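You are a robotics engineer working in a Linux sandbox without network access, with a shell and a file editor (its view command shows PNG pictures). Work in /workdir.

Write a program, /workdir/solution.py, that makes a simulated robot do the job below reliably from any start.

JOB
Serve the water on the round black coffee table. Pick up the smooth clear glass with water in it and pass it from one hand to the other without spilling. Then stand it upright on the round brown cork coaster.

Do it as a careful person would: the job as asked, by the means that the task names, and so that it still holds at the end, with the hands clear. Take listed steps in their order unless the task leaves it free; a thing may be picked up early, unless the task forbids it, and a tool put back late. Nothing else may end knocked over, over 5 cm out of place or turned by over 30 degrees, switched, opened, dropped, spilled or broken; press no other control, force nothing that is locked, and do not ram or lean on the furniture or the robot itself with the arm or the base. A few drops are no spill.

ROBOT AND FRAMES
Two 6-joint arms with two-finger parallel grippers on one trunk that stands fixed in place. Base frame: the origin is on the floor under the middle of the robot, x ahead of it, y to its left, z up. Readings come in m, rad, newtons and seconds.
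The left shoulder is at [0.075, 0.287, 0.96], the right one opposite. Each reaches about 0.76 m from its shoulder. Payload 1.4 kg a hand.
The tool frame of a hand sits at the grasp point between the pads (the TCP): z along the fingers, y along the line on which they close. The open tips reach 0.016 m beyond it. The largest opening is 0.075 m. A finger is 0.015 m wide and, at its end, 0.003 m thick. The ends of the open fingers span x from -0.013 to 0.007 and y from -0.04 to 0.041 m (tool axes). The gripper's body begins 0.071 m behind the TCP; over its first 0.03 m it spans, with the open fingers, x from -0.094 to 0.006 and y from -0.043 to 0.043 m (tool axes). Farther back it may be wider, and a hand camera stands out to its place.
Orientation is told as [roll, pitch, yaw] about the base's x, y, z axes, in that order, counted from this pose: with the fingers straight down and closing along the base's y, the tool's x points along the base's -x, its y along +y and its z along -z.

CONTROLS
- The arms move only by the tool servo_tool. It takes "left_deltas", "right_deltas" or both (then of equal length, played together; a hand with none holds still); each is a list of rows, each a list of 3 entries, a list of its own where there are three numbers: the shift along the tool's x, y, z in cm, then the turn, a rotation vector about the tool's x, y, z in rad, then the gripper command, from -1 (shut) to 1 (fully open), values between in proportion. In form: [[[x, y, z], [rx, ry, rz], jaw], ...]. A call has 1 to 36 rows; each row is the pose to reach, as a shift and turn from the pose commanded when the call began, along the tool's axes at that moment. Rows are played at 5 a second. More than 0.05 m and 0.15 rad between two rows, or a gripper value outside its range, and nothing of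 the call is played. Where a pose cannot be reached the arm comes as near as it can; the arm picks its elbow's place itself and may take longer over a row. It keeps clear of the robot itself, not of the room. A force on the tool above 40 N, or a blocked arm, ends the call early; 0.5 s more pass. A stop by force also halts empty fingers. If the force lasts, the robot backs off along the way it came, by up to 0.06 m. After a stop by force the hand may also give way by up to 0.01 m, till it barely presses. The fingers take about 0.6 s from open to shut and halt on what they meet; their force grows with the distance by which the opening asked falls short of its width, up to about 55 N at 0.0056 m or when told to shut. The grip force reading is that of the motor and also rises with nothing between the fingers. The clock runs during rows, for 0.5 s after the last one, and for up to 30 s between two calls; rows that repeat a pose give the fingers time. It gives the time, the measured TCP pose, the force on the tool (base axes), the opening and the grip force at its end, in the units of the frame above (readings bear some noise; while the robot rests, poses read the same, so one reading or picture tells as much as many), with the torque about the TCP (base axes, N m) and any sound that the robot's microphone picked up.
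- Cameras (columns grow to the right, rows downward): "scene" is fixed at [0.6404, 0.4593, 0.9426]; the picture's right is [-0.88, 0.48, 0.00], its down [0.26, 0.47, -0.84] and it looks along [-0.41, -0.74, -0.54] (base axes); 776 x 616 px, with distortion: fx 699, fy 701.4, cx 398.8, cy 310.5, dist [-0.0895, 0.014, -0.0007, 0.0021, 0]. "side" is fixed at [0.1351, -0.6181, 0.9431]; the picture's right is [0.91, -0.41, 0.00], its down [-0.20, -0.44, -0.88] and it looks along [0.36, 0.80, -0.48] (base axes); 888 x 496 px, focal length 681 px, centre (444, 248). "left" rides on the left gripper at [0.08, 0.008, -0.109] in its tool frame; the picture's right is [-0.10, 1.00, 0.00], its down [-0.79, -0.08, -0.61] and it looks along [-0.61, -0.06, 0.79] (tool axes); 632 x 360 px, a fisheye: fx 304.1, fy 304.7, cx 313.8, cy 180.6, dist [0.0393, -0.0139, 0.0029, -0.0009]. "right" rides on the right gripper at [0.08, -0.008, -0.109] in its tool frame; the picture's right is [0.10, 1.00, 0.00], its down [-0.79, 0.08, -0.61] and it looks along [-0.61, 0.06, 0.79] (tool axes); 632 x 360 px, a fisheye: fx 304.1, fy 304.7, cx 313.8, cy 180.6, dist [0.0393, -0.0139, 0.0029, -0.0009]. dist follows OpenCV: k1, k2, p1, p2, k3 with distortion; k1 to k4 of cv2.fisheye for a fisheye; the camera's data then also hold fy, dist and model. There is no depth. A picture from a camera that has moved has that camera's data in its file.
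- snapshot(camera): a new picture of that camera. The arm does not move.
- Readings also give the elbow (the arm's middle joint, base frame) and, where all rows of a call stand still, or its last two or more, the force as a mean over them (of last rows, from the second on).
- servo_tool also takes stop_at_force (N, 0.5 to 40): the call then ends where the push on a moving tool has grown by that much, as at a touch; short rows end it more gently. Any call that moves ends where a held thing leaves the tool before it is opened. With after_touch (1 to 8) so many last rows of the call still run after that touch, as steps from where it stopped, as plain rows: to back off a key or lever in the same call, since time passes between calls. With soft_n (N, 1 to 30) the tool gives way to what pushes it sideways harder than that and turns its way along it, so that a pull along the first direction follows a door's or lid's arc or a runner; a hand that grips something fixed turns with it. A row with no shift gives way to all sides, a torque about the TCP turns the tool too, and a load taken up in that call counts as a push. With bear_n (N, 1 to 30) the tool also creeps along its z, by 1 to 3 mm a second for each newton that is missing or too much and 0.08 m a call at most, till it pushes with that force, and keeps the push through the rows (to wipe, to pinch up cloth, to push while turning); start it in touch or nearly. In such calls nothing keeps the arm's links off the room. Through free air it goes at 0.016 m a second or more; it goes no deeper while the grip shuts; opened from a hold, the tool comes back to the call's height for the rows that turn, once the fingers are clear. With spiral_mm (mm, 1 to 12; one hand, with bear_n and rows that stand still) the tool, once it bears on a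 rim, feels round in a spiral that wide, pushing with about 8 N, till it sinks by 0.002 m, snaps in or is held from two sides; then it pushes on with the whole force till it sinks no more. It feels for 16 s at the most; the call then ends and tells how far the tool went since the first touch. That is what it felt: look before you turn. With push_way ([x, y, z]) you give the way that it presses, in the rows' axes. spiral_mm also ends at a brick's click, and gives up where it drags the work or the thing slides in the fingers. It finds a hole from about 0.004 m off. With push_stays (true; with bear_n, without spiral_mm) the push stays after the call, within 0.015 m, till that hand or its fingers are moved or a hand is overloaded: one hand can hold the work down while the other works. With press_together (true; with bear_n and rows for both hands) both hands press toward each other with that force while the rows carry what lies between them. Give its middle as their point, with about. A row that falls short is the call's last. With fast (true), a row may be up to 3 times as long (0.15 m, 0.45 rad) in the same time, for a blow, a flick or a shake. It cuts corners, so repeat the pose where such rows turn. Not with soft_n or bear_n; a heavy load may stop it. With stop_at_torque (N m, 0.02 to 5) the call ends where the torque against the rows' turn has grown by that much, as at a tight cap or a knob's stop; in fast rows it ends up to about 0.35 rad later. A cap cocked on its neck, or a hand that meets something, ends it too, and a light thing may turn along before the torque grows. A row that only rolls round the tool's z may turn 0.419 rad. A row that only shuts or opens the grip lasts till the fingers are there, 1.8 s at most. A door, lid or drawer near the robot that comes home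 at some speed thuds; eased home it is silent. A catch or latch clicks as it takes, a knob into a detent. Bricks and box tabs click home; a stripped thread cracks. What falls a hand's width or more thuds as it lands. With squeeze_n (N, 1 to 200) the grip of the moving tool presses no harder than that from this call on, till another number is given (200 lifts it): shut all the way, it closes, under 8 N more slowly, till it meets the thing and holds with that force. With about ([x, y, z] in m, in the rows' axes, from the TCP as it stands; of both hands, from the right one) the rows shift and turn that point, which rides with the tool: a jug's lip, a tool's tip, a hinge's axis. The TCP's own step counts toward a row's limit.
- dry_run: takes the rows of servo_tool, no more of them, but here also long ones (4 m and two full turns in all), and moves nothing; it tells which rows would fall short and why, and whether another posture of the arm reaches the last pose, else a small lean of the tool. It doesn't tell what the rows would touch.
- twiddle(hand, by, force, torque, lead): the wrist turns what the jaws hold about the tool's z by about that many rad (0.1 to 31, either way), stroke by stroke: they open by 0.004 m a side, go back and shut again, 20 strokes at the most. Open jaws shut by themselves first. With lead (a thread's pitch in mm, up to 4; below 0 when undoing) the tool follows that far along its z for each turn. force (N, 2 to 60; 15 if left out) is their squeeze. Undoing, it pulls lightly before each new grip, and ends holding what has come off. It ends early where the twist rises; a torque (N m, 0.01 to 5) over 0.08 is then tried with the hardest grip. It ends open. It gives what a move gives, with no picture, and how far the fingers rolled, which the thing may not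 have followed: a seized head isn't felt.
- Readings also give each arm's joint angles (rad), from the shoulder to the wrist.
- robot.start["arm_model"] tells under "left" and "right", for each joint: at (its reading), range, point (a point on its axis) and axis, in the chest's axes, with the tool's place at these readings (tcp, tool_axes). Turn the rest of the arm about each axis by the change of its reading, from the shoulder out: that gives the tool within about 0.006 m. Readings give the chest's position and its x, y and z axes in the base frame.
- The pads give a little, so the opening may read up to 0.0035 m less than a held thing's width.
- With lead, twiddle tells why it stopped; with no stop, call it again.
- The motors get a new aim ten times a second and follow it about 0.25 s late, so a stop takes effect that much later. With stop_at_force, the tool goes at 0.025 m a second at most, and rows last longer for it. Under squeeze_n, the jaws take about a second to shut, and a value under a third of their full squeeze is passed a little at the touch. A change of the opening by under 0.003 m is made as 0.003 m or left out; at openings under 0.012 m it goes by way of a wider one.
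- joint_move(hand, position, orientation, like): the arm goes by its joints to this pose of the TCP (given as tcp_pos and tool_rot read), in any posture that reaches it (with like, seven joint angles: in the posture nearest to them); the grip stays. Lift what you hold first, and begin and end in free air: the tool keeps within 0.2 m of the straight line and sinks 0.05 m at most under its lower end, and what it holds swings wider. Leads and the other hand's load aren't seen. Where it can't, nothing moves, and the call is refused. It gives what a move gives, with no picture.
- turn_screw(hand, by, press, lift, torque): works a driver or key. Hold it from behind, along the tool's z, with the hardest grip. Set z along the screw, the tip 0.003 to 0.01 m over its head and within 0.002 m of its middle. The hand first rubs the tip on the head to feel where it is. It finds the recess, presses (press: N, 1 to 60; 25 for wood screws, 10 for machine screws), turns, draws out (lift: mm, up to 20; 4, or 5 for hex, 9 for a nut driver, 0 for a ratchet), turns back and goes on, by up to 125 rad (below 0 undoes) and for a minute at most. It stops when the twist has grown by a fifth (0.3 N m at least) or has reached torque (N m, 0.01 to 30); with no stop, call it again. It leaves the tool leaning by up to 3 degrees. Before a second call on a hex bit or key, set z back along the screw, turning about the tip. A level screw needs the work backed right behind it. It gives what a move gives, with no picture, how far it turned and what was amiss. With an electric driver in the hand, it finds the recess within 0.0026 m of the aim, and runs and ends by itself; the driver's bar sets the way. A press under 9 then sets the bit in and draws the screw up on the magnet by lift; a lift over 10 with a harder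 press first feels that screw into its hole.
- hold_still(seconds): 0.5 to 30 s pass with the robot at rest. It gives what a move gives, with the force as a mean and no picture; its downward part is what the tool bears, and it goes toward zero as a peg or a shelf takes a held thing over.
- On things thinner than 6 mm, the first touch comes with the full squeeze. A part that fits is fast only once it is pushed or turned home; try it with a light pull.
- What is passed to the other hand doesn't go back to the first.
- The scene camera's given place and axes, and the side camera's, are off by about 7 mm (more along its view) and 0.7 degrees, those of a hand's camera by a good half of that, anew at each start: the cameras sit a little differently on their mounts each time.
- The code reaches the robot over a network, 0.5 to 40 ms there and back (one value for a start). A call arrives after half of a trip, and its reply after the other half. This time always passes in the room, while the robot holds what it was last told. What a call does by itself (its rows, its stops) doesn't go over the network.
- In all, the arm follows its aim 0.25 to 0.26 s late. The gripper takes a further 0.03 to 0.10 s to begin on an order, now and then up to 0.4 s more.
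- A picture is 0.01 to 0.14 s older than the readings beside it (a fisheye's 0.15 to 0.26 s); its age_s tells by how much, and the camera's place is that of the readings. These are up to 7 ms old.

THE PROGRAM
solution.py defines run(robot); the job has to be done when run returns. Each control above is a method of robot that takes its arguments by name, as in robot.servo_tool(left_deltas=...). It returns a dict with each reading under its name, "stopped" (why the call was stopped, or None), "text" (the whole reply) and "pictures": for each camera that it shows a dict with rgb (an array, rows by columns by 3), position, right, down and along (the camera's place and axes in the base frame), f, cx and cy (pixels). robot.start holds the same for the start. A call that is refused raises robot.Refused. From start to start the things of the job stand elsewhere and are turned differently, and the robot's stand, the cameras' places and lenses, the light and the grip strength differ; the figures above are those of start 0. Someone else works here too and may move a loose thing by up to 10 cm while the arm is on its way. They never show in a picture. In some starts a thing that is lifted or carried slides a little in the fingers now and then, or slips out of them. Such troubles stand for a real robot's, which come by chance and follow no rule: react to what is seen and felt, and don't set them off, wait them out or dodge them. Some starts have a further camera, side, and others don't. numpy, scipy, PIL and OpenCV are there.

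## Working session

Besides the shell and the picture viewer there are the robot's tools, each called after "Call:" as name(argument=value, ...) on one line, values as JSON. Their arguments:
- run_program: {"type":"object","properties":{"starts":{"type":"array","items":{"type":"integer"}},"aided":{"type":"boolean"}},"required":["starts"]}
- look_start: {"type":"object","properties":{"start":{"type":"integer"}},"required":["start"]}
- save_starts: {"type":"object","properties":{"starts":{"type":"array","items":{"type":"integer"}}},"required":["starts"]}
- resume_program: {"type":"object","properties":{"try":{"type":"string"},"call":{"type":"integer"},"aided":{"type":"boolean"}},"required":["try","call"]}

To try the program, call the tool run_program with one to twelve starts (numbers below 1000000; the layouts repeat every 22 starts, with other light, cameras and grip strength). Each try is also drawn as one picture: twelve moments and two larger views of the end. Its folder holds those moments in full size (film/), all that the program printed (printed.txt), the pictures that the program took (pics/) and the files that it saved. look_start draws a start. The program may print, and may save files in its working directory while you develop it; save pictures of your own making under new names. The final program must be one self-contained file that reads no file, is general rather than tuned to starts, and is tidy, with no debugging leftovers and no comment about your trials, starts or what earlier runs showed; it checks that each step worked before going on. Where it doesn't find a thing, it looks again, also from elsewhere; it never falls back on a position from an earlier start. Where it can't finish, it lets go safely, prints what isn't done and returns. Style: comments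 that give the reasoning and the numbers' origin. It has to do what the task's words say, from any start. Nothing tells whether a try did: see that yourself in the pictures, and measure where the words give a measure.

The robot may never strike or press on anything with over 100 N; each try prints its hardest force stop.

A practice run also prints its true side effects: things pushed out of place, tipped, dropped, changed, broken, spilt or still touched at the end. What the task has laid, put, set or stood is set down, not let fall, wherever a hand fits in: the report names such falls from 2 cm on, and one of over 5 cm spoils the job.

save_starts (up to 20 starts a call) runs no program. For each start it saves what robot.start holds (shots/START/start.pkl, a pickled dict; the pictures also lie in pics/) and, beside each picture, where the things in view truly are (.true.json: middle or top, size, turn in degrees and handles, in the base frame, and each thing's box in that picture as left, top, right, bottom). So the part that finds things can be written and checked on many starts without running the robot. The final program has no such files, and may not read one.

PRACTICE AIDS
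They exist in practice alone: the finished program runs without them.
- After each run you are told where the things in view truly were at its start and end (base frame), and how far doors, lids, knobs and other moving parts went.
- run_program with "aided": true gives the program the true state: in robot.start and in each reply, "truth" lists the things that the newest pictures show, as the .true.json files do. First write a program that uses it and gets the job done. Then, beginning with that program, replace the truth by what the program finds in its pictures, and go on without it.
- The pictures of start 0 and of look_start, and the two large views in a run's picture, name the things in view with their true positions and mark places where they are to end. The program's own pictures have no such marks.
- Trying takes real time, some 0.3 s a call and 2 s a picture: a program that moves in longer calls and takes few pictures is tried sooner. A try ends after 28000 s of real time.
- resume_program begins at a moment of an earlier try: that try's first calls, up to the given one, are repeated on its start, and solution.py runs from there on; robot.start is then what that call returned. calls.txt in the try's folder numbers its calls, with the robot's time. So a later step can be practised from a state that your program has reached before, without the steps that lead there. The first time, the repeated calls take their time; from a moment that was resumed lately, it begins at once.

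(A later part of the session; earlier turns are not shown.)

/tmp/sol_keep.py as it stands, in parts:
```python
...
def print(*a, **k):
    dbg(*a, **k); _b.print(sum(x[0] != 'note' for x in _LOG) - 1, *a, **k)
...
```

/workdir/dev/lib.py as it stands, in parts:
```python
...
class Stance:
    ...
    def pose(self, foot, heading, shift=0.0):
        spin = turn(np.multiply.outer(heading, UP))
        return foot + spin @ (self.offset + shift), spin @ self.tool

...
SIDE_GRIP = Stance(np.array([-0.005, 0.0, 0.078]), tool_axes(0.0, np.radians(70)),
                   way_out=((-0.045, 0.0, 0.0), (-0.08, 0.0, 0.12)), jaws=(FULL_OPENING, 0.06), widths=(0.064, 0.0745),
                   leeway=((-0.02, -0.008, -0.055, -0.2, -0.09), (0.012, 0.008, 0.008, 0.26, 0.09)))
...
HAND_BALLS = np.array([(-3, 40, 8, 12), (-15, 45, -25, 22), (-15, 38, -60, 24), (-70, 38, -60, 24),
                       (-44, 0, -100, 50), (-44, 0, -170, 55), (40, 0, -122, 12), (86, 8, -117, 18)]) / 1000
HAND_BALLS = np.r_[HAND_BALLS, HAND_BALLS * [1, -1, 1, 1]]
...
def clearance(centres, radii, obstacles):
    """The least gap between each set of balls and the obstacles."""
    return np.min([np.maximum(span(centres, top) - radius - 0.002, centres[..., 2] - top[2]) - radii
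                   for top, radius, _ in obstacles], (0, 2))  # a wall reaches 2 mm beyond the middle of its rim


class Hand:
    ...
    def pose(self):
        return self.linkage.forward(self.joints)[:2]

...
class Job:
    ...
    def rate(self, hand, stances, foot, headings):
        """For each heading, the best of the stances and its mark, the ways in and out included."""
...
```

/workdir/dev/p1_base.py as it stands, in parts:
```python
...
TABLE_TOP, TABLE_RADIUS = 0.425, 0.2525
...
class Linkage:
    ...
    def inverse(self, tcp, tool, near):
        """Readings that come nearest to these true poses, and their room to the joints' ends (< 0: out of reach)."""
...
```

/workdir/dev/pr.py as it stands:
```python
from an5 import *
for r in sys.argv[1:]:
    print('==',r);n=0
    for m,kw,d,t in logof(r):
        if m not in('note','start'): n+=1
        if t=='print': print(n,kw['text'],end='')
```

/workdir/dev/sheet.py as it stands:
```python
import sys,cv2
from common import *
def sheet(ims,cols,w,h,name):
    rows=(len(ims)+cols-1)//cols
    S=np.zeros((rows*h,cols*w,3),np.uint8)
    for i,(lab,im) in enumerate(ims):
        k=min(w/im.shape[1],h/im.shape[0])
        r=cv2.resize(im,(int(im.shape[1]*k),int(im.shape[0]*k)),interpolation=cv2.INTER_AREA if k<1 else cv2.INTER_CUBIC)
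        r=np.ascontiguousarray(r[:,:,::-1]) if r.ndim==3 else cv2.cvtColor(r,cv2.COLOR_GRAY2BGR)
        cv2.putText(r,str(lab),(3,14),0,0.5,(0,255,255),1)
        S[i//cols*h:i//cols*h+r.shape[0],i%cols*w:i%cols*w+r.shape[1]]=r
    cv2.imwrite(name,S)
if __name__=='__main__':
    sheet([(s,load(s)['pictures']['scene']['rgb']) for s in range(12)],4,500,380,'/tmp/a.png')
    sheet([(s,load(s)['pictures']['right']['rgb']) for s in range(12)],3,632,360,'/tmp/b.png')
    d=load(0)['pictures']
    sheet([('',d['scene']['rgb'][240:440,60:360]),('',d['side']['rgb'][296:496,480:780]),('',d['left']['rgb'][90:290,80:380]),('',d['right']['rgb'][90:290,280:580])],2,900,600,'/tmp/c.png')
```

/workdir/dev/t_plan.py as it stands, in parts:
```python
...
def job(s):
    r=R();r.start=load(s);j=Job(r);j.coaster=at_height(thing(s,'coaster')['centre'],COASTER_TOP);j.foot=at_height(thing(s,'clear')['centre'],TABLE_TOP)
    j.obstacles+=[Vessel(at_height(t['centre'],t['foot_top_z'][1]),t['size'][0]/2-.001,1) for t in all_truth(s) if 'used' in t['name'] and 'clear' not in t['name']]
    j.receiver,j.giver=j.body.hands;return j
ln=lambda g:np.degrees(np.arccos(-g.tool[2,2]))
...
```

Call:
run_program(starts=[5,10,301,269,102,108,3,203,223,229,258,302], aided=true)

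```text
start 5: the program ran to its end; ended at 171 s after 149 calls; force stops 0; side effects: none; picture: runs/027_start5/film.png
truly, at the start (base frame, m): used clear glass middle [0.527, -0.155, 0.484], turned -103.0 degrees; coaster middle [0.395, -0.073, 0.428], turned 76.0 degrees; used paper cup middle [0.572, 0.038, 0.464], turned 10.0 degrees; used amber glass middle [0.616, -0.227, 0.486], turned 45.0 degrees; used smoked glass middle [0.707, -0.003, 0.486], turned 45.0 degrees; used paper cup middle [0.704, -0.105, 0.464], turned 165.0 degrees
truly, at the end (base frame, m): used clear glass middle [0.394, -0.076, 0.49], turned -119.0 degrees; coaster middle [0.396, -0.073, 0.428], turned 76.0 degrees; used paper cup middle [0.572, 0.038, 0.464], turned 10.0 degrees; used amber glass middle [0.616, -0.227, 0.486], turned 45.0 degrees; used smoked glass middle [0.707, -0.003, 0.486], turned 45.0 degrees; used paper cup middle [0.704, -0.105, 0.464], turned 165.0 degrees; round coffee table middle [0.571, -0.096, 0.212], turned 45.0 degrees
149 Done: the glass was passed from hand to hand and stands on the coaster.
149 cpu 46

start 10: the program ran to its end; ended at 156 s after 137 calls; force stops 0; side effects: none; picture: runs/027_start10/film.png
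truly, at the start (base frame, m): used clear glass middle [0.376, -0.01, 0.484], turned 155.0 degrees; coaster middle [0.47, 0.085, 0.428], turned 48.0 degrees; used paper cup middle [0.543, 0.172, 0.464], turned 10.0 degrees; used amber glass middle [0.587, -0.093, 0.486], turned 45.0 degrees; used smoked glass middle [0.678, 0.13, 0.486], turned 45.0 degrees; used paper cup middle [0.675, 0.029, 0.464], turned 165.0 degrees; round coffee table middle [0.542, 0.037, 0.212], turned 45.0 degrees
truly, at the end (base frame, m): used clear glass middle [0.464, 0.089, 0.49], turned 89.0 degrees; coaster middle [0.47, 0.084, 0.428], turned 48.0 degrees; used paper cup middle [0.543, 0.172, 0.464], turned 10.0 degrees; used amber glass middle [0.587, -0.093, 0.486], turned 45.0 degrees; used smoked glass middle [0.678, 0.13, 0.486], turned 45.0 degrees; used paper cup middle [0.675, 0.029, 0.464], turned 165.0 degrees; round coffee table middle [0.542, 0.037, 0.212], turned 45.0 degrees
137 Done: the glass was passed from hand to hand and stands on the coaster.
137 cpu 37

start 301: the program ran to its end; ended at 167 s after 149 calls; force stops 0; side effects: none; picture: runs/027_start301/film.png
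truly, at the start (base frame, m): used clear glass middle [0.494, -0.226, 0.484], turned 84.0 degrees; coaster middle [0.419, 0.035, 0.428], turned -41.0 degrees; used amber glass middle [0.622, -0.199, 0.486], turned 45.0 degrees; used paper cup middle [0.579, 0.066, 0.464], turned 10.0 degrees; used paper cup middle [0.71, -0.077, 0.464], turned 165.0 degrees; used smoked glass middle [0.713, 0.024, 0.486], turned 45.0 degrees
truly, at the end (base frame, m): used clear glass middle [0.421, 0.035, 0.49], turned 78.0 degrees; coaster middle [0.42, 0.034, 0.428], turned -41.0 degrees; used paper cup middle [0.579, 0.066, 0.464], turned 10.0 degrees; used amber glass middle [0.622, -0.199, 0.486], turned 45.0 degrees; used smoked glass middle [0.713, 0.024, 0.486], turned 45.0 degrees; used paper cup middle [0.71, -0.077, 0.464], turned 165.0 degrees; round coffee table middle [0.578, -0.069, 0.212], turned 45.0 degrees
149 Done: the glass was passed from hand to hand and stands on the coaster.
149 cpu 41

start 269: the program ran to its end; ended at 176 s after 149 calls; force stops 0; side effects: none; picture: runs/027_start269/film.png
truly, at the start (base frame, m): used clear glass middle [0.527, -0.155, 0.484], turned -103.0 degrees; coaster middle [0.395, -0.073, 0.428], turned 76.0 degrees; used amber glass middle [0.616, -0.227, 0.486], turned 45.0 degrees; used paper cup middle [0.572, 0.038, 0.464], turned 10.0 degrees; used paper cup middle [0.704, -0.105, 0.464], turned 165.0 degrees; round coffee table middle [0.571, -0.096, 0.212], turned 45.0 degrees; used smoked glass middle [0.707, -0.003, 0.486], turned 45.0 degrees
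truly, at the end (base frame, m): used clear glass middle [0.396, -0.076, 0.49], turned -118.0 degrees; coaster middle [0.396, -0.073, 0.428], turned 76.0 degrees; used paper cup middle [0.572, 0.038, 0.464], turned 10.0 degrees; used amber glass middle [0.616, -0.227, 0.486], turned 45.0 degrees; used smoked glass middle [0.707, -0.003, 0.486], turned 45.0 degrees; used paper cup middle [0.704, -0.105, 0.464], turned 165.0 degrees; round coffee table middle [0.571, -0.096, 0.212], turned 45.0 degrees
149 Done: the glass was passed from hand to hand and stands on the coaster.
149 cpu 46

start 102: the program ran to its end; ended at 160 s after 143 calls; force stops 0; side effects: none; picture: runs/027_start102/film.png
truly, at the start (base frame, m): used clear glass middle [0.576, -0.004, 0.484], turned -90.0 degrees; coaster middle [0.42, 0.051, 0.428], turned 48.0 degrees; used paper cup middle [0.596, 0.132, 0.464], turned 10.0 degrees; used amber glass middle [0.639, -0.133, 0.486], turned 45.0 degrees; used paper cup middle [0.727, -0.011, 0.464], turned 165.0 degrees
truly, at the end (base frame, m): used clear glass middle [0.423, 0.05, 0.49], turned -54.0 degrees; coaster middle [0.421, 0.05, 0.428], turned 48.0 degrees; used paper cup middle [0.596, 0.132, 0.464], turned 10.0 degrees; used amber glass middle [0.639, -0.133, 0.486], turned 45.0 degrees; used smoked glass middle [0.73, 0.091, 0.486], turned 45.0 degrees; used paper cup middle [0.727, -0.011, 0.464], turned 165.0 degrees
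143 Done: the glass was passed from hand to hand and stands on the coaster.
143 cpu 37

start 108: the program ran to its end; ended at 295 s after 261 calls; force stops 0; side effects: none; picture: runs/027_start108/film.png
truly, at the start (base frame, m): used clear glass middle [0.517, -0.059, 0.484], turned -37.0 degrees; coaster middle [0.553, 0.078, 0.428], turned -74.0 degrees; used amber glass middle [0.549, -0.228, 0.486], turned 0.0 degrees; used paper cup middle [0.697, -0.204, 0.464], turned 120.0 degrees; used smoked glass middle [0.771, -0.134, 0.486], turned 0.0 degrees; used paper cup middle [0.706, -0.01, 0.464], turned -35.0 degrees; round coffee table middle [0.61, -0.104, 0.212], turned 0.0 degrees
truly, at the end (base frame, m): used clear glass middle [0.553, 0.079, 0.49], turned -58.0 degrees; coaster middle [0.553, 0.078, 0.428], turned -74.0 degrees; used amber glass middle [0.549, -0.228, 0.486], turned 0.0 degrees; used paper cup middle [0.697, -0.204, 0.464], turned 120.0 degrees; used paper cup middle [0.706, -0.01, 0.464], turned -35.0 degrees; round coffee table middle [0.61, -0.104, 0.212], turned 0.0 degrees; used smoked glass middle [0.771, -0.134, 0.486], turned 0.0 degrees
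53 Setback: stopped in row 13 (right hand): the held thing left the tool; the commanded pose is now the measured one.
107 Setback: the glass has slid in the right hand.
261 Done: the glass was passed from hand to hand and stands on the coaster.
261 cpu 67

start 3: the program ran to its end; ended at 158 s after 143 calls; force stops 0; side effects: none; picture: runs/027_start3/film.png
truly, at the start (base frame, m): used clear glass middle [0.485, -0.126, 0.484], turned 66.0 degrees; coaster middle [0.438, 0.057, 0.428], turned 126.0 degrees; used amber glass middle [0.635, -0.141, 0.486], turned 45.0 degrees; used paper cup middle [0.591, 0.124, 0.464], turned 10.0 degrees; used smoked glass middle [0.726, 0.082, 0.486], turned 45.0 degrees; used paper cup middle [0.723, -0.019, 0.464], turned 165.0 degrees
truly, at the end (base frame, m): used clear glass middle [0.442, 0.052, 0.49], turned 65.0 degrees; coaster middle [0.439, 0.056, 0.428], turned 126.0 degrees; used paper cup middle [0.591, 0.124, 0.464], turned 10.0 degrees; used amber glass middle [0.635, -0.141, 0.486], turned 45.0 degrees; used smoked glass middle [0.726, 0.082, 0.486], turned 45.0 degrees; used paper cup middle [0.723, -0.019, 0.464], turned 165.0 degrees
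143 Done: the glass was passed from hand to hand and stands on the coaster.
143 cpu 37

start 203: the program ran to its end; ended at 633 s after 531 calls; force stops 0; side effects: none; picture: runs/027_start203/film.png
truly, at the start (base frame, m): used clear glass middle [0.527, -0.155, 0.484], turned -103.0 degrees; coaster middle [0.395, -0.073, 0.428], turned 76.0 degrees; used amber glass middle [0.616, -0.227, 0.486], turned 45.0 degrees; used paper cup middle [0.572, 0.038, 0.464], turned 10.0 degrees; used smoked glass middle [0.707, -0.003, 0.486], turned 45.0 degrees; used paper cup middle [0.704, -0.105, 0.464], turned 165.0 degrees; round coffee table middle [0.571, -0.096, 0.212], turned 45.0 degrees
truly, at the end (base frame, m): used clear glass middle [0.394, -0.076, 0.49], turned -150.0 degrees; coaster middle [0.395, -0.073, 0.428], turned 76.0 degrees; used paper cup middle [0.572, 0.038, 0.464], turned 10.0 degrees; used amber glass middle [0.616, -0.227, 0.486], turned 45.0 degrees; used smoked glass middle [0.707, -0.003, 0.486], turned 45.0 degrees; used paper cup middle [0.704, -0.105, 0.464], turned 165.0 degrees; round coffee table middle [0.571, -0.096, 0.212], turned 45.0 degrees
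45 Setback: stopped in row 7 (right hand): the held thing left the tool; the commanded pose is now the measured one.
92 Setback: stopped in row 7 (right hand): the held thing left the tool; the commanded pose is now the measured one.
112 Setback: the right hand cannot get at the glass.
130 Setback: the right hand cannot get at the glass.
148 Setback: the right hand cannot get at the glass.
166 Setback: the right hand cannot get at the glass.
184 Setback: the right hand cannot get at the glass.
202 Setback: the right hand cannot get at the glass.
220 Setback: the right hand cannot get at the glass.
238 Setback: the right hand cannot get at the glass.
256 Setback: the right hand cannot get at the glass.
274 Setback: the right hand cannot get at the glass.
292 Setback: the right hand cannot get at the glass.
310 Setback: the right hand cannot get at the glass.
328 Setback: the right hand cannot get at the glass.
346 Setback: the right hand cannot get at the glass.
364 Setback: the right hand cannot get at the glass.
382 Setback: the right hand cannot get at the glass.
400 Setback: the right hand cannot get at the glass.
531 Not done: the glass has not been seen standing upright on the coaster after a pass.
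531 cpu 181

start 223: the program ran to its end; ended at 221 s after 198 calls; force stops 0; side effects: none; picture: runs/027_start223/film.png
truly, at the start (base frame, m): used clear glass middle [0.485, -0.126, 0.484], turned 66.0 degrees; coaster middle [0.438, 0.057, 0.428], turned 126.0 degrees; used paper cup middle [0.591, 0.124, 0.464], turned 10.0 degrees; used amber glass middle [0.635, -0.141, 0.486], turned 45.0 degrees; used smoked glass middle [0.726, 0.082, 0.486], turned 45.0 degrees; used paper cup middle [0.723, -0.019, 0.464], turned 165.0 degrees; round coffee table middle [0.59, -0.011, 0.212], turned 45.0 degrees
truly, at the end (base frame, m): used clear glass middle [0.44, 0.055, 0.49], turned 52.0 degrees; coaster middle [0.439, 0.056, 0.428], turned 126.0 degrees; used paper cup middle [0.591, 0.124, 0.464], turned 10.0 degrees; used amber glass middle [0.635, -0.141, 0.486], turned 45.0 degrees; used smoked glass middle [0.726, 0.082, 0.486], turned 45.0 degrees; used paper cup middle [0.723, -0.019, 0.464], turned 165.0 degrees; round coffee table middle [0.59, -0.011, 0.212], turned 45.0 degrees
53 Setback: stopped in row 7 (right hand): the held thing left the tool; the commanded pose is now the measured one.
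198 Done: the glass was passed from hand to hand and stands on the coaster.
198 cpu 52

start 229: the program ran to its end; ended at 438 s after 395 calls; force stops 0; side effects: none; picture: runs/027_start229/film.png
truly, at the start (base frame, m): used clear glass middle [0.47, -0.092, 0.484], turned -37.0 degrees; coaster middle [0.526, 0.026, 0.428], turned 45.0 degrees; used paper cup middle [0.649, 0.067, 0.464], turned 10.0 degrees; used amber glass middle [0.692, -0.198, 0.486], turned 45.0 degrees
truly, at the end (base frame, m): used clear glass middle [0.526, 0.03, 0.49], turned -32.0 degrees; coaster middle [0.526, 0.026, 0.428], turned 45.0 degrees; used paper cup middle [0.649, 0.067, 0.464], turned 10.0 degrees; used amber glass middle [0.692, -0.198, 0.486], turned 45.0 degrees; used smoked glass middle [0.783, 0.025, 0.486], turned 45.0 degrees; used paper cup middle [0.78, -0.077, 0.464], turned 165.0 degrees; round coffee table middle [0.648, -0.068, 0.212], turned 45.0 degrees
52 Setback: the glass has slid in the right hand.
121 Setback: the glass has slid in the right hand.
184 Setback: the glass has slid in the right hand.
247 Setback: the glass has slid in the right hand.
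395 Done: the glass was passed from hand to hand and stands on the coaster.
395 cpu 92

start 258: the program ran to its end; ended at 242 s after 212 calls; force stops 0; side effects: none; picture: runs/027_start258/film.png
truly, at the start (base frame, m): used clear glass middle [0.615, -0.091, 0.484], turned 130.0 degrees; coaster middle [0.503, 0.069, 0.428], turned -142.0 degrees; used paper cup middle [0.684, 0.15, 0.464], turned 10.0 degrees; used amber glass middle [0.728, -0.115, 0.486], turned 45.0 degrees
truly, at the end (base frame, m): used clear glass middle [0.512, 0.069, 0.49], turned 176.0 degrees; coaster middle [0.504, 0.069, 0.428], turned -142.0 degrees; used paper cup middle [0.684, 0.15, 0.464], turned 10.0 degrees; used amber glass middle [0.728, -0.115, 0.486], turned 45.0 degrees; used smoked glass middle [0.818, 0.109, 0.486], turned 45.0 degrees
52 Setback: the glass has slid in the right hand.
212 Done: the glass was passed from hand to hand and stands on the coaster.
212 cpu 55

start 302: the program ran to its end; ended at 160 s after 143 calls; force stops 0; side effects: none; picture: runs/027_start302/film.png
truly, at the start (base frame, m): used clear glass middle [0.615, -0.091, 0.484], turned 130.0 degrees; coaster middle [0.503, 0.069, 0.428], turned -142.0 degrees; used paper cup middle [0.684, 0.15, 0.464], turned 10.0 degrees; used amber glass middle [0.728, -0.115, 0.486], turned 45.0 degrees
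truly, at the end (base frame, m): used clear glass middle [0.507, 0.07, 0.49], turned 173.0 degrees; coaster middle [0.504, 0.069, 0.428], turned -142.0 degrees; used paper cup middle [0.684, 0.15, 0.464], turned 10.0 degrees; used amber glass middle [0.728, -0.115, 0.486], turned 45.0 degrees; used smoked glass middle [0.818, 0.109, 0.486], turned 45.0 degrees
143 Done: the glass was passed from hand to hand and stands on the coaster.
143 cpu 40
```

```bash
cd /workdir/dev; python pr.py 027_start203 | grep -v ' coaster' | cut -c1-250 | head -70; python an5.py 027_start203 38 95 | cut -c1-200 | grep -v '##'
```

```text
== 027_start203
18 [(0.0315, [0.568, 0.034, 0.503], 0.53), (0.0347, [0.518, -0.158, 0.543], 0.47), (0.0315, [0.695, -0.111, 0.503], 0.43), (0.0445, [0.607, -0.231, 0.547], 0.39), (0.0445, [0.7, -0.008, 0.547], 0.18)]
18 standing [ 0.  -0.7 -1.5] [-0.2 -0. ] 0.65
18 pass 0.02 [0.458 0.033 0.465] 70.0 25.0
18 pick right 50.0 0.14 70.0
24 standing [ 0.5  1.2 -0.9] [-0.4  0.2] 0.56
30 standing [ 0.1  0.2 -0.6] [-0.6  0.3] 0.61
38 standing [-0.3  0.4  0. ] [-0.3  0.2] 0.59
38 sideways 1.2
45 Setback: stopped in row 7 (right hand): the held thing left the tool; the commanded pose is now the measured one.
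65 [(0.0315, [0.568, 0.034, 0.503], 0.42), (0.0347, [0.529, -0.155, 0.543], 0.39), (0.0445, [0.607, -0.231, 0.547], 0.29), (0.0315, [0.697, -0.113, 0.503], 0.28), (0.0445, [0.706, -0.008, 0.547], 0.16)]
65 standing [-0.7  2.  -0.9] [-0.   0.5] 0.56
65 pass 0.02 [0.458 0.033 0.465] 70.0 25.0
65 pick right 50.0 -0.08 70.0
71 standing [ 0.7  0.9 -1.1] [0.2 0.3] 0.54
77 standing [ 0.1  0.1 -0.8] [0.2 0.1] 0.56
85 standing [-1.7  1.7  2. ] [ 0.1 -0.8] 0.55
85 sideways 0.2
92 Setback: stopped in row 7 (right hand): the held thing left the tool; the commanded pose is now the measured one.
112 [(0.0315, [0.568, 0.034, 0.503], 0.45), (0.0347, [0.535, -0.147, 0.543], 0.34), (0.0315, [0.697, -0.113, 0.503], 0.31), (0.0445, [0.605, -0.231, 0.547], 0.27)]
112 standing [ 0.5  1.1 -1.3] [ 0.1 -0.3] 0.56
112 fetch [ 0.50016159 -0.11134058  0.425     ]
112 pick right 80.0 -0.11 42.0
112 Setback: the right hand cannot get at the glass.
130 [(0.0315, [0.566, 0.036, 0.503], 0.47), (0.0347, [0.535, -0.144, 0.543], 0.34), (0.0315, [0.695, -0.113, 0.503], 0.3), (0.0445, [0.605, -0.233, 0.547], 0.28), (0.0445, [0.706, -0.008, 0.547], 0.16)]
130 standing [ 0.2 -1.2 -1.6] [ 0.5 -0.2] 0.57
130 fetch [ 0.49989607 -0.11068207  0.425     ]
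130 pick right 80.0 -0.1 42.0
130 Setback: the right hand cannot get at the glass.
148 [(0.0315, [0.568, 0.034, 0.503], 0.43), (0.0347, [0.536, -0.147, 0.543], 0.4), (0.0315, [0.697, -0.113, 0.503], 0.32), (0.0445, [0.607, -0.233, 0.547], 0.3), (0.0445, [0.706, -0.009, 0.547], 0.16)]
148 standing [-0.4  1.1 -1.4] [0.3 0.1] 0.59
148 fetch [ 0.50074462 -0.11133624  0.425     ]
148 pick right 80.0 -0.11 42.0
148 Setback: the right hand cannot get at the glass.
166 [(0.0315, [0.566, 0.034, 0.503], 0.46), (0.0347, [0.535, -0.147, 0.543], 0.34), (0.0315, [0.697, -0.113, 0.503], 0.3), (0.0445, [0.607, -0.233, 0.547], 0.26), (0.0445, [0.706, -0.008, 0.547], 0.15)]
166 standing [ 0.3  0.5 -1.6] [ 0.4 -0.4] 0.55
166 fetch [ 0.4999294  -0.11201075  0.425     ]
166 pick right 80.0 -0.11 42.0
166 Setback: the right hand cannot get at the glass.
184 [(0.0315, [0.566, 0.036, 0.503], 0.46), (0.0347, [0.535, -0.147, 0.543], 0.35), (0.0315, [0.697, -0.111, 0.503], 0.3), (0.0445, [0.607, -0.231, 0.547], 0.27), (0.0445, [0.706, -0.008, 0.547], 0.16)]
184 standing [ 0.8  0.8 -1.8] [ 0.5 -0.4] 0.56
184 fetch [ 0.50042544 -0.11162273  0.425     ]
184 pick right 80.0 -0.11 42.0
184 Setback: the right hand cannot get at the glass.
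202 [(0.0315, [0.568, 0.034, 0.503], 0.46), (0.0347, [0.536, -0.147, 0.543], 0.44), (0.0315, [0.697, -0.113, 0.503], 0.36), (0.0445, [0.607, -0.233, 0.547], 0.36), (0.0445, [0.704, -0.009, 0.547], 0.16)]
202 standing [-0.7  1.5 -1.3] [0.1 0.3] 0.6
202 fetch [ 0.50043101 -0.11097986  0.425     ]
202 pick right 80.0 -0.1 42.0
202 Setback: the right hand cannot get at the glass.
220 [(0.0315, [0.568, 0.034, 0.503], 0.44), (0.0347, [0.536, -0.146, 0.543], 0.34), (0.0315, [0.697, -0.113, 0.503], 0.28), (0.0445, [0.607, -0.233, 0.547], 0.27), (0.0445, [0.706, -0.009, 0.547], 0.15)]
220 standing [-1.2 -0.8 -1.6] [ 0.3 -0.5] 0.55
220 fetch [ 0.49994403 -0.11174759  0.425     ]
220 pick right 80.0 -0.11 42.0
220 Setback: the right hand cannot get at the glass.
238 [(0.0315, [0.566, 0.036, 0.503], 0.45), (0.0347, [0.535, -0.147, 0.543], 0.39), (0.0315, [0.697, -0.113, 0.503], 0.3), (0.0445, [0.605, -0.233, 0.547], 0.26), (0.0445, [0.706, -0.008, 0.547], 0.15)]
238 standing [ 0.5  1.2 -1.3] [ 0.6 -0.3] 0.57
238 fetch [ 0.50014382 -0.11122245  0.425     ]
238 pick right 80.0 -0.11 42.0
238 Setback: the right hand cannot get at the glass.
256 [(0.0315, [0.568, 0.034, 0.503], 0.45), (0.0347, [0.535, -0.149, 0.543], 0.42), (0.0315, [0.697, -0.114, 0.503], 0.33), (0.0445, [0.607, -0.233, 0.547], 0.31), (0.0445, [0.706, -0.008, 0.547], 0.17)]
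256 standing [ 0.4  2.3 -1.4] [-0.   0.2] 0.58
256 fetch [ 0.50003415 -0.11169925  0.425     ]
256 pick right 80.0 -0.11 42.0
256 Setback: the right hand cannot get at the glass.
274 [(0.0315, [0.568, 0.034, 0.503], 0.43), (0.0347, [0.535, -0.149, 0.543], 0.35), (0.0315, [0.697, -0.114, 0.503], 0.3), (0.0445, [0.605, -0.233, 0.547], 0.26)]
274 standing [ 0.2  2.6 -1.4] [ 0.4 -0.4] 0.54
274 fetch [ 0.49984603 -0.11140872  0.425     ]
274 pick right 80.0 -0.11 42.0
274 Setback: the right hand cannot get at the glass.
292 [(0.0315, [0.568, 0.036, 0.503], 0.47), (0.0347, [0.535, -0.144, 0.543], 0.38), (0.0315, [0.697, -0.111, 0.503], 0.35), (0.0445, [0.607, -0.231, 0.547], 0.29), (0.0445, [0.704, -0.008, 0.547], 0.16)]
 39  47.6 o_on>pick_up>move>send |r [  44    0  -19] ln 70.2 rl  0.1 w 75.1 e [  -0   -0    0] t 0 gap 0 
 40  48.5 on>pick_up>settle>send |r [  44   -0  -18] ln 69.8 rl -0.3 w 75.1 e [  -0   -0   -1] t 0 gap 0 
 41  49.5 on>pick_up>settle>send |r [  43   -3  -18] ln 70.0 rl  0.4 w 75.1 e [   0    2   -1] t 0 gap 0 
 42  52.6 _up>close_on>move>send |r [   7   -2  -19] ln 70.1 rl  0.3 w 75.1 e [   0    1   -0] t 0 gap 0 
 43  54.1 >close_on>set_jaw>send |r [   7   -2  -19] ln 70.1 rl  0.2 w 71.7 e [   0    1   -0] t 0 gap 0 
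 44  55.6 k_up>shift_weight>send |r [   7   -1  -21] ln 70.3 rl  0.1 w 71.7 e [   2   -0    2] t 0 gap 0 
 45  58.0 o_on>pick_up>move>send |r [   8    2  -72] ln 72.3 rl -1.5 w 59.8 e [   9   -6   13] t 0 gap 0 stopped in row 7 (right hand): the held thing left the tool; the commanded pose is now the meas
 46  62.1 t_go>release>move>send |r [  10    0 -120] ln 72.0 rl -1.2 w 59.8 e [  -2    2   -2] t 0 gap 0 
 47  64.4 t_go>release>move>send t 0 gap 0 
 66  90.3 o_on>pick_up>move>send t 0 gap 0 
 67  91.3 le>>go_on>pick_up>look t 0 gap 0 
 72  96.1 o_on>pick_up>move>send |r [  68    3  -81] ln 70.3 rl -0.4 w 75.1 e [   1   -1    2] t 0 gap 0 
 73  97.1 le>>go_on>pick_up>look |r [  68    3  -81] ln 70.3 rl -0.4 w 75.1 e [   1   -1    2] t 0 gap 0 
 78 101.9 o_on>pick_up>move>send |r [  51    3  -21] ln 70.1 rl -0.4 w 75.1 e [   1   -1    2] t 0 gap 0 
 79 102.9 on>pick_up>settle>send |r [  51    3  -18] ln 70.0 rl  0.1 w 75.1 e [   0   -1   -1] t 0 gap 0 
 80 103.8 on>pick_up>settle>send |r [  54   -4  -16] ln 69.6 rl  0.7 w 75.1 e [  -2    5   -3] t 0 gap 0 
 81 104.8 le>>go_on>pick_up>look |r [  54   -4  -16] ln 69.6 rl  0.7 w 75.1 e [  -2    5   -3] t 0 gap 0 
 86 107.5 o_on>pick_up>move>send |r [  44   -2  -18] ln 69.8 rl  0.2 w 75.1 e [  -1    2   -1] t 0 gap 0 
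 87 108.4 on>pick_up>settle>send |r [  43   -3  -18] ln 69.9 rl  0.4 w 75.1 e [  -1    2   -1] t 0 gap 0 
 88 109.4 on>pick_up>settle>send |r [  42   -0  -18] ln 69.8 rl -0.1 w 75.1 e [   1   -0   -1] t 0 gap 0 
 89 112.5 _up>close_on>move>send |r [   9   -0  -20] ln 70.1 rl -0.2 w 75.1 e [  -0   -0    1] t 0 gap 0 
 90 114.0 >close_on>set_jaw>send |r [   9   -1  -20] ln 70.1 rl -0.1 w 71.7 e [   1    0    1] t 0 gap 0 
 91 115.5 k_up>shift_weight>send |r [   8   -1  -21] ln 70.4 rl -0.3 w 71.7 e [   2   -1    2] t 0 gap 0 
 92 117.9 o_on>pick_up>move>send |r [   8    6  -72] ln 72.3 rl -1.8 w 59.8 e [   9   -7   13] t 0 gap 0 stopped in row 7 (right hand): the held thing left the tool; the commanded pose is now the meas
 93 122.0 t_go>release>move>send |r [  10    5 -119] ln 72.0 rl -1.6 w 59.8 e [  -2    2   -2] t 0 gap 0 
 94 124.3 t_go>release>move>send t 0 gap 0 
```

```bash
cd /workdir/dev; python an5.py 027_start229 38 260 | cut -c1-200 | grep -v 'coaster\|standing\|\[(\|pick_up>look'
```

```text
      ## sideways -7.7
 39  44.7 o_on>pick_up>move>send |r [  45    4  -16] ln 69.8 rl  0.5 w 75.0 e [  -3    3   -3] t 0 gap 0 
 40  45.6 on>pick_up>settle>send |r [  41   10  -20] ln 70.0 rl -0.3 w 75.0 e [   1   -2    1] t 0 gap 0 
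 41  46.5 on>pick_up>settle>send |r [  41    7  -20] ln 70.0 rl -0.1 w 75.0 e [   1    0    1] t 0 gap 0 
 42  49.7 _up>close_on>move>send |r [   6   10  -20] ln 70.3 rl -0.2 w 75.0 e [   0   -2    1] t 0 gap 0 
 43  51.2 >close_on>set_jaw>send |r [   6    9  -20] ln 70.3 rl -0.1 w 71.1 e [   0   -1    1] t 0 gap 0 
 44  52.7 k_up>shift_weight>send |r [   5   10  -20] ln 70.4 rl -0.3 w 71.1 e [   1   -2    1] t 0 gap 0 
 45  54.6 o_on>pick_up>move>send |r [  -7    9  -61] ln 70.5 rl -0.5 w 72.0 e [   2   -4    4] t 1 gap 2 
 46  55.5 on>pick_up>settle>send |r [  -7    8  -62] ln 70.2 rl -0.2 w 72.0 e [   1   -2    3] t 1 gap 0 
 47  56.5 on>pick_up>settle>send |r [  -6    8  -61] ln 70.3 rl -0.2 w 72.0 e [   2   -2    2] t 0 gap 0 
 48  57.5 _on>pick_up>watch>look |r [  -6    8  -61] ln 70.3 rl -0.2 w 72.0 e [   2   -2    2] t 0 gap 0 
      ## watch right [-11.7   8.  -41.7] [ 0.8 -0.  -0. ] 0.42 gap 1
      ## Setback: the glass has slid in the right hand.
 53  59.7 e><module>>let_go>look |r [  -6    8  -61] ln 70.3 rl -0.2 w 72.0 e [   2   -2    2] t 0 gap 0 
      ## watch right [-13.    6.8 -40.9] [-0.4  1.1 -0. ] 0.42 gap 2
 58  62.4 _go>set_down>move>send |r [  -7    8  -62] ln 70.1 rl -0.9 w 72.0 e [   2   -2    2] t 0 gap 0 
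 59  63.9 down>shift_weight>send |r [  -8    7  -62] ln 69.9 rl -0.8 w 72.0 e [   2   -1    2] t 0 gap 0 
      ## sunk [1.7 1.2 1.9]
 60  64.8 >set_down>release>send |r [  -7    8  -62] ln 69.9 rl -0.7 w 72.0 e [  -1   -1   -0] t 0 gap 0 
 61  66.2 n>release>set_jaw>send |r [  -7    8  -62] ln 69.9 rl -0.7 w 75.0 e [  -1   -1   -0] t 0 gap 0 
 62  70.1 down>release>move>send |r [  36    4  -60] ln 68.9 rl -0.3 w 75.0 e [   0    2    0] t 0 gap 0 
 63  72.6 down>release>move>send t 0 gap 0 
      ## pass 0.07 [ 0.454 -0.038  0.465] 65.0 25.0
      ## pick right 60.0 0.97 70.0
 82  97.1 o_on>pick_up>move>send t 0 gap 0 
 88 102.7 o_on>pick_up>move>send |r [  72    3  -79] ln 70.0 rl  0.0 w 75.0 e [  -1   -1   -0] t 0 gap 0 
 94 108.4 o_on>pick_up>move>send |r [  52    4  -21] ln 70.5 rl -0.4 w 75.0 e [   1   -2    2] t 0 gap 0 
 95 109.3 on>pick_up>settle>send |r [  53    2  -18] ln 69.9 rl  0.2 w 75.0 e [  -0    0   -1] t 0 gap 0 
 96 110.2 on>pick_up>settle>send |r [  55   -1  -17] ln 69.6 rl  0.4 w 75.0 e [  -2    3   -2] t 0 gap 0 
      ## sideways -7.7
102 114.7 o_on>pick_up>move>send |r [  45    8  -19] ln 69.9 rl -0.1 w 75.0 e [  -1    1   -0] t 0 gap 0 
103 115.6 on>pick_up>settle>send |r [  43   11  -20] ln 70.1 rl  0.1 w 75.0 e [   1   -2    1] t 0 gap 0 
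104 116.5 on>pick_up>settle>send |r [  46    7  -18] ln 69.6 rl  0.3 w 75.0 e [  -1    2   -1] t 0 gap 0 
105 119.6 _up>close_on>move>send |r [  10    8  -17] ln 69.7 rl -0.0 w 75.0 e [  -2    1   -2] t 0 gap 0 
106 121.1 >close_on>set_jaw>send |r [  10   11  -18] ln 69.8 rl -0.1 w 70.1 e [  -2   -0   -1] t 0 gap 0 
107 122.6 k_up>shift_weight>send |r [   9   12  -18] ln 69.9 rl -0.2 w 70.1 e [  -0   -0   -1] t 0 gap 0 
108 124.5 o_on>pick_up>move>send |r [  11   10  -19] ln 69.2 rl  0.7 w 70.1 e [  -2    3   -3] t 1 gap 37 
109 125.5 on>pick_up>settle>send |r [  13   12  -18] ln 70.2 rl -0.3 w 70.1 e [   1   -3    2] t 0 gap 43 
110 126.4 on>pick_up>settle>send |r [  12    8  -18] ln 70.2 rl -0.3 w 70.1 e [   2   -1    2] t 1 gap 43 
111 127.4 _on>pick_up>watch>look |r [  12    8  -18] ln 70.2 rl -0.3 w 70.1 e [   2   -1    2] t 1 gap 43 
      ## watch right [3.4 6.3 1.5] [-0.4  0.3 -0. ] 0.46 gap 43
      ## pass 0.07 [ 0.454 -0.041  0.465] 65.0 25.0
116 133.0 s_over>carry>move>send |r [  -1    6  -60] ln 71.3 rl -1.2 w 71.8 e [   3   -3    7] t 12 gap 4 
117 134.0 _over>carry>watch>look |r [  -1    6  -60] ln 71.3 rl -1.2 w 71.8 e [   3   -3    7] t 12 gap 4 
      ## watch right [  3.3   8.  -40.9] [  2.7 -12.4  -0.3] 0.47 gap 7
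      ## Setback: the glass has slid in the right hand.
122 136.3 e><module>>let_go>look |r [  -1    6  -60] ln 71.3 rl -1.2 w 71.8 e [   3   -3    7] t 12 gap 4 
      ## watch right [  3.4   8.  -42.2] [  2.6 -12.7  -0.3] 0.48 gap 6
127 141.4 _go>set_down>move>send |r [  10   14  -57] ln 80.6 rl  3.2 w 71.8 e [   2    1   -1] t 2 gap 1 
128 142.9 down>shift_weight>send |r [  10   15  -57] ln 80.6 rl  3.3 w 71.8 e [   1    2   -1] t 2 gap 1 
      ## sunk [-1.1  1.6 -1. ]
129 143.8 >set_down>release>send |r [   9   14  -57] ln 80.6 rl  3.3 w 71.8 e [   1    1    0] t 2 gap 1 
130 145.1 n>release>set_jaw>send |r [   7   13  -57] ln 80.6 rl  3.3 w 75.0 e [   1    1   -0] t 0 gap 0 
131 148.8 down>release>move>send |r [  55   15  -57] ln 79.5 rl  3.6 w 75.0 e [  -1    1   -2] t 0 gap 0 
132 151.4 down>release>move>send t 0 gap 0 
      ## pass 0.09 [ 0.454 -0.041  0.465] 65.0 25.0
      ## pick right 65.0 0.97 70.0
151 176.6 o_on>pick_up>move>send t 0 gap 0 
157 182.5 o_on>pick_up>move>send |r [  67    2  -79] ln 70.0 rl -0.0 w 75.0 e [   1   -1   -0] t 0 gap 0 
163 188.4 o_on>pick_up>move>send |r [  50    3  -21] ln 70.4 rl -0.3 w 75.0 e [   1   -2    2] t 0 gap 0 
164 189.3 on>pick_up>settle>send |r [  52    0  -17] ln 69.7 rl  0.1 w 75.0 e [  -1   -0   -2] t 0 gap 0 
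165 190.2 on>pick_up>settle>send |r [  53   -2  -17] ln 69.6 rl  0.6 w 75.0 e [  -2    2   -2] t 0 gap 0 
      ## sideways -6.8
171 194.2 o_on>pick_up>move>send |r [  42    7  -19] ln 70.1 rl  0.3 w 75.0 e [  -0    0    0] t 0 gap 0 
172 195.1 on>pick_up>settle>send |r [  40    9  -20] ln 70.2 rl -0.3 w 75.0 e [   1   -2    1] t 0 gap 0 
173 196.0 on>pick_up>settle>send |r [  42    7  -19] ln 69.8 rl  0.1 w 75.0 e [  -0    1   -0] t 0 gap 0 
174 199.1 _up>close_on>move>send |r [   6    6  -19] ln 70.0 rl -0.1 w 75.0 e [  -0    1    0] t 0 gap 0 
175 200.6 >close_on>set_jaw>send |r [   7    9  -19] ln 70.0 rl -0.1 w 70.5 e [  -1   -0   -0] t 0 gap 0 
176 202.1 k_up>shift_weight>send |r [   5    9  -20] ln 70.2 rl -0.2 w 70.5 e [   1   -0    1] t 0 gap 0 
177 204.1 o_on>pick_up>move>send |r [   5    6  -54] ln 69.6 rl  0.3 w 72.6 e [  -2    2   -1] t 5 gap 4 
178 205.0 on>pick_up>settle>send |r [   5    7  -53] ln 70.3 rl  0.0 w 72.6 e [   1   -1    1] t 5 gap 7 
179 205.9 on>pick_up>settle>send |r [   6    8  -53] ln 70.0 rl -0.4 w 72.6 e [  -0   -1    0] t 5 gap 6 
180 206.9 _on>pick_up>watch>look |r [   6    7  -53] ln 70.0 rl -0.3 w 72.6 e [  -1   -1    0] t 5 gap 6 
      ## watch right [  2.9   8.  -31.3] [ 1.7 -2.  -0. ] 0.45 gap 9
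      ## Setback: the glass has slid in the right hand.
185 209.0 e><module>>let_go>look |r [   6    7  -53] ln 70.0 rl -0.3 w 72.6 e [  -1   -1    0] t 5 gap 6 
      ## watch right [  2.6   8.  -32.6] [ 1.3 -2.  -0. ] 0.45 gap 7
190 211.8 _go>set_down>move>send |r [   8    9  -52] ln 72.3 rl  1.0 w 72.6 e [   1   -0    2] t 3 gap 1 
191 213.3 down>shift_weight>send |r [   8    9  -52] ln 72.5 rl  1.2 w 72.6 e [   1   -1    2] t 3 gap 1 
      ## sunk [1.2 1.1 2. ]
192 214.2 >set_down>release>send |r [   8    9  -52] ln 72.6 rl  1.2 w 72.6 e [   0    0    0] t 3 gap 1 
193 215.5 n>release>set_jaw>send |r [   8    9  -52] ln 72.6 rl  1.2 w 75.0 e [   0    0    0] t 2 gap 1 
194 219.2 down>release>move>send |r [  52    7  -51] ln 72.2 rl  1.4 w 75.0 e [   1    0   -1] t 0 gap 0 
195 221.8 down>release>move>send t 0 gap 0 
      ## pass 0.09 [ 0.454 -0.041  0.465] 65.0 25.0
      ## pick right 65.0 0.96 70.0
214 246.2 o_on>pick_up>move>send t 0 gap 0 
220 251.6 o_on>pick_up>move>send |r [  69    3  -79] ln 70.4 rl  0.1 w 75.0 e [  -0   -1   -0] t 0 gap 0 
226 256.9 o_on>pick_up>move>send |r [  50    2  -20] ln 70.5 rl -0.0 w 75.0 e [   1   -2    1] t 0 gap 0 
227 257.8 on>pick_up>settle>send |r [  53   -3  -17] ln 69.4 rl  0.4 w 75.0 e [  -2    3   -2] t 0 gap 0 
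228 258.7 on>pick_up>settle>send |r [  51    1  -19] ln 69.9 rl -0.3 w 75.0 e [   0   -1   -0] t 0 gap 0 
      ## sideways -8.7
234 262.7 o_on>pick_up>move>send |r [  41   12  -19] ln 70.3 rl -0.7 w 75.0 e [   1   -3    0] t 0 gap 0 
235 263.6 on>pick_up>settle>send |r [  44    8  -19] ln 69.6 rl  0.4 w 75.0 e [  -2    1   -0] t 0 gap 0 
236 264.5 on>pick_up>settle>send |r [  42    9  -19] ln 69.9 rl  0.0 w 75.0 e [   1   -0   -0] t 0 gap 0 
237 267.7 _up>close_on>move>send |r [   7   11  -20] ln 70.2 rl -0.2 w 75.0 e [  -0   -1    1] t 0 gap 0 
238 269.2 >close_on>set_jaw>send |r [   7    9  -20] ln 70.3 rl -0.2 w 71.2 e [   0   -1    1] t 0 gap 0 
239 270.7 k_up>shift_weight>send |r [   6   10  -21] ln 70.5 rl -0.2 w 71.2 e [   1   -2    2] t 0 gap 0 
240 272.6 o_on>pick_up>move>send |r [ -10   10  -64] ln 70.9 rl -0.6 w 70.7 e [   3   -5    7] t 1 gap 2 
241 273.5 on>pick_up>settle>send |r [  -9    8  -63] ln 70.7 rl -1.0 w 70.7 e [   2   -2    4] t 1 gap 0 
242 274.4 on>pick_up>settle>send |r [  -9    9  -64] ln 71.2 rl -1.0 w 70.7 e [   4   -4    5] t 1 gap 0 
243 275.4 _on>pick_up>watch>look |r [  -9    9  -64] ln 71.2 rl -1.0 w 70.7 e [   4   -4    5] t 1 gap 0 
      ## watch right [-15.5   7.3 -43.1] [-1.6 -0.3  0. ] 0.44 gap 1
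      ## Setback: the glass has slid in the right hand.
248 277.7 e><module>>let_go>look |r [  -9    9  -64] ln 71.2 rl -1.0 w 70.7 e [   4   -4    5] t 1 gap 0 
      ## watch right [-15.7   7.3 -43.5] [-1.9 -0.3  0. ] 0.44 gap 1
253 280.5 _go>set_down>move>send |r [  -9    8  -63] ln 71.0 rl -1.7 w 70.7 e [  -0   -1    1] t 0 gap 0 
254 282.0 down>shift_weight>send |r [ -10    8  -63] ln 70.9 rl -1.7 w 70.7 e [   0   -1    1] t 0 gap 0 
      ## sunk [ 1.  -0.2  0.7]
255 282.9 >set_down>release>send |r [  -9    8  -64] ln 71.0 rl -1.7 w 70.7 e [  -0   -1    0] t 0 gap 0 
256 284.4 n>release>set_jaw>send |r [  -9    8  -64] ln 71.0 rl -1.7 w 75.0 e [  -0   -1    0] t 0 gap 0 
257 288.2 down>release>move>send |r [  34    5  -61] ln 70.1 rl -1.4 w 75.0 e [  -0    2   -1] t 0 gap 0 
258 290.7 down>release>move>send t 0 gap 0 
```

```bash
cd /workdir/dev; cat t_moved.py; cat > t_m2.py <<'E'
from t_plan import *
import sys,lib
np.set_printoptions(formatter={'float':'{:5.2f}'.format},linewidth=250)
j=job(5);f=np.array([.544,-.143,TABLE_TOP]);h=j.giver;H=np.radians(np.arange(-40,101,10));print(np.degrees(H))
for st in [SIDE_GRIP]+h.pinches:
    tcps,tools=st.pose(f,H);joints,room=h.linkage.inverse(tcps,tools,h.linkage.home)
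    print('lean',ln(st));print(' room',room/.12);print(' j   ',np.minimum(joints-h.linkage.low,h.linkage.high-joints).argmin(1)*1.)
    C=tcps[:,None]+HAND_BALLS[:,:3]@tools.mT;cl=np.array([clearance(C[:,i:i+1],HAND_BALLS[i,3],j.obstacles) for i in range(16)])
    print(' clr ',cl.min(0)/.03);print(' ball',cl.argmin(0)%8*1.);print(' rate',j.rate(h,[st],f,H)[1])
E
python t_m2.py
```

```text
from t_plan import *
from multiprocessing import Pool
def parts(hand,st,foot,h,obs):
    o=[]
    for shift in (0.0,*st.way_out):
        tcp,tool=st.pose(foot,np.array([h]),shift)
        q,room=hand.linkage.inverse(tcp,tool,hand.linkage.home);wrist=hand.linkage.chain(q)[3][3]
        beam=np.hypot(np.maximum(wrist[:,0]-.1,0),np.maximum(np.abs(wrist[:,2]-.87)-.06,0))-.09
        o.append([room[0],beam[0],clearance(tcp[:,None]+HAND_BALLS[:,:3]@tool.mT,HAND_BALLS[:,3],obs)[0]])
    return np.min(o,0).round(3)
def f(s):
    rng=np.random.default_rng(s);j=job(s);T=j.table;f0=j.foot;out=[];n=0
    while n<16:
        foot=f0+(n>0)*rng.uniform(.04,.1)*level(rng.uniform(0,6.3))
        if n and(span(foot,T)>.205 or span(foot,j.coaster)<.095 or any(span(foot,t)<r+.052 for t,r in j.obstacles)): continue
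        n+=1;res=[]
        for hand in (j.giver,j.receiver):
            g,h,m=j.choose(hand,SIDE_GRIPS,foot);res.append((m,ln(g),np.degrees(h),parts(hand,g,foot,h,j.obstacles)))
        out.append((s,n,foot[:2].round(2),res))
    return out
if __name__=='__main__':
    with Pool(2) as p: O=sum(p.map(f,range(22)),[])
    for s,n,foot,res in O:
        if res[0][3][0]<0.0 or res[0][3][1]<0.01 or res[0][3][2]<0.012: print(s,n,foot,*['| m %.2f ln %.0f h %.0f %s'%r for r in res])
    print(len(O))
[-40.00 -30.00 -20.00 -10.00  0.00 10.00 20.00 30.00 40.00 50.00 60.00 70.00 80.00 90.00 100.00]
lean 70.0
 room [ 0.97  1.21  1.22  1.19  1.15  0.81  0.69  0.96  1.16  1.21  1.23  1.17  0.62 -1.06 -2.30]
 j    [ 1.00  1.00  1.00  1.00  1.00  3.00  3.00  3.00  1.00  1.00  1.00  1.00  1.00  1.00  1.00]
 clr  [ 1.63  1.40  1.16  0.94  0.75  0.58  0.46  0.28  0.04 -0.15 -0.27 -0.42 -0.72 -0.90 -0.93]
 ball [ 0.00  0.00  0.00  0.00  0.00  0.00  0.00  1.00  1.00  1.00  1.00  2.00  2.00  2.00  2.00]
 rate [-2.17 -1.10 -0.32 -0.19 -0.89 -1.22 -1.30 -0.98 -0.30 -0.19 -0.33 -0.61 -1.07 -1.65 -3.08]
lean 24.99999999999999
 room [ 3.57  3.68  3.73  3.72  3.66  3.56  3.41  3.20  2.54  1.58  0.20 -0.34 -0.72 -1.10 -1.46]
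 j    [ 1.00  1.00  1.00  1.00  1.00  1.00  1.00  1.00  2.00  2.00  2.00  2.00  2.00  2.00  2.00]
 clr  [ 1.11  1.11  0.97  0.53  0.08 -0.36 -0.63 -0.63 -0.68 -0.63 -0.63 -0.35  0.09  0.36  0.38]
 ball [ 4.00  4.00  1.00  1.00  1.00  1.00  1.00  1.00  0.00  1.00  1.00  1.00  1.00  2.00  2.00]
 rate [-2.07 -1.10 -0.35 -0.19 -0.22 -0.41 -0.63 -0.64 -0.69 -0.66 -0.69 -0.43 -0.84 -1.26 -1.67]
lean 32.99999999999999
 room [ 3.72  3.88  3.96  3.97  3.94  3.87  3.76  3.61  3.39  3.10  2.19  0.43 -0.44 -0.98 -1.49]
 j    [ 1.00  1.00  1.00  1.00  1.00  1.00  1.00  1.00  1.00  1.00  2.00  2.00  2.00  2.00  2.00]
 clr  [ 1.06  1.06  1.02  0.58  0.14 -0.30 -0.63 -0.67 -0.66 -0.63 -0.63 -0.40  0.03  0.24  0.24]
 ball [ 4.00  4.00  1.00  1.00  1.00  1.00  1.00  0.00  0.00  1.00  1.00  1.00  1.00  7.00  7.00]
 rate [-2.07 -1.10 -0.32 -0.13 -0.16 -0.36 -0.63 -0.67 -0.68 -0.66 -0.68 -0.48 -0.56 -1.14 -1.70]
lean 42.0
 room [ 3.66  3.83  3.90  3.90  3.87  3.81  3.74  3.63  3.47  3.24  2.89  1.75 -0.24 -0.94 -1.62]
 j    [ 1.00  1.00  1.00  1.00  1.00  1.00  1.00  1.00  1.00  1.00  1.00  2.00  2.00  2.00  2.00]
 clr  [ 1.38  1.29  0.95  0.53  0.12 -0.26 -0.65 -0.70 -0.65 -0.65 -0.65 -0.46 -0.03 -0.04 -0.49]
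 ball [ 3.00  4.00  0.00  0.00  0.00  0.00  1.00  0.00  1.00  1.00  1.00  1.00  1.00  7.00  7.00]
 rate [-2.07 -1.10 -0.36 -0.18 -0.18 -0.32 -0.65 -0.70 -0.66 -0.68 -0.70 -0.54 -0.36 -1.10 -1.83]
```

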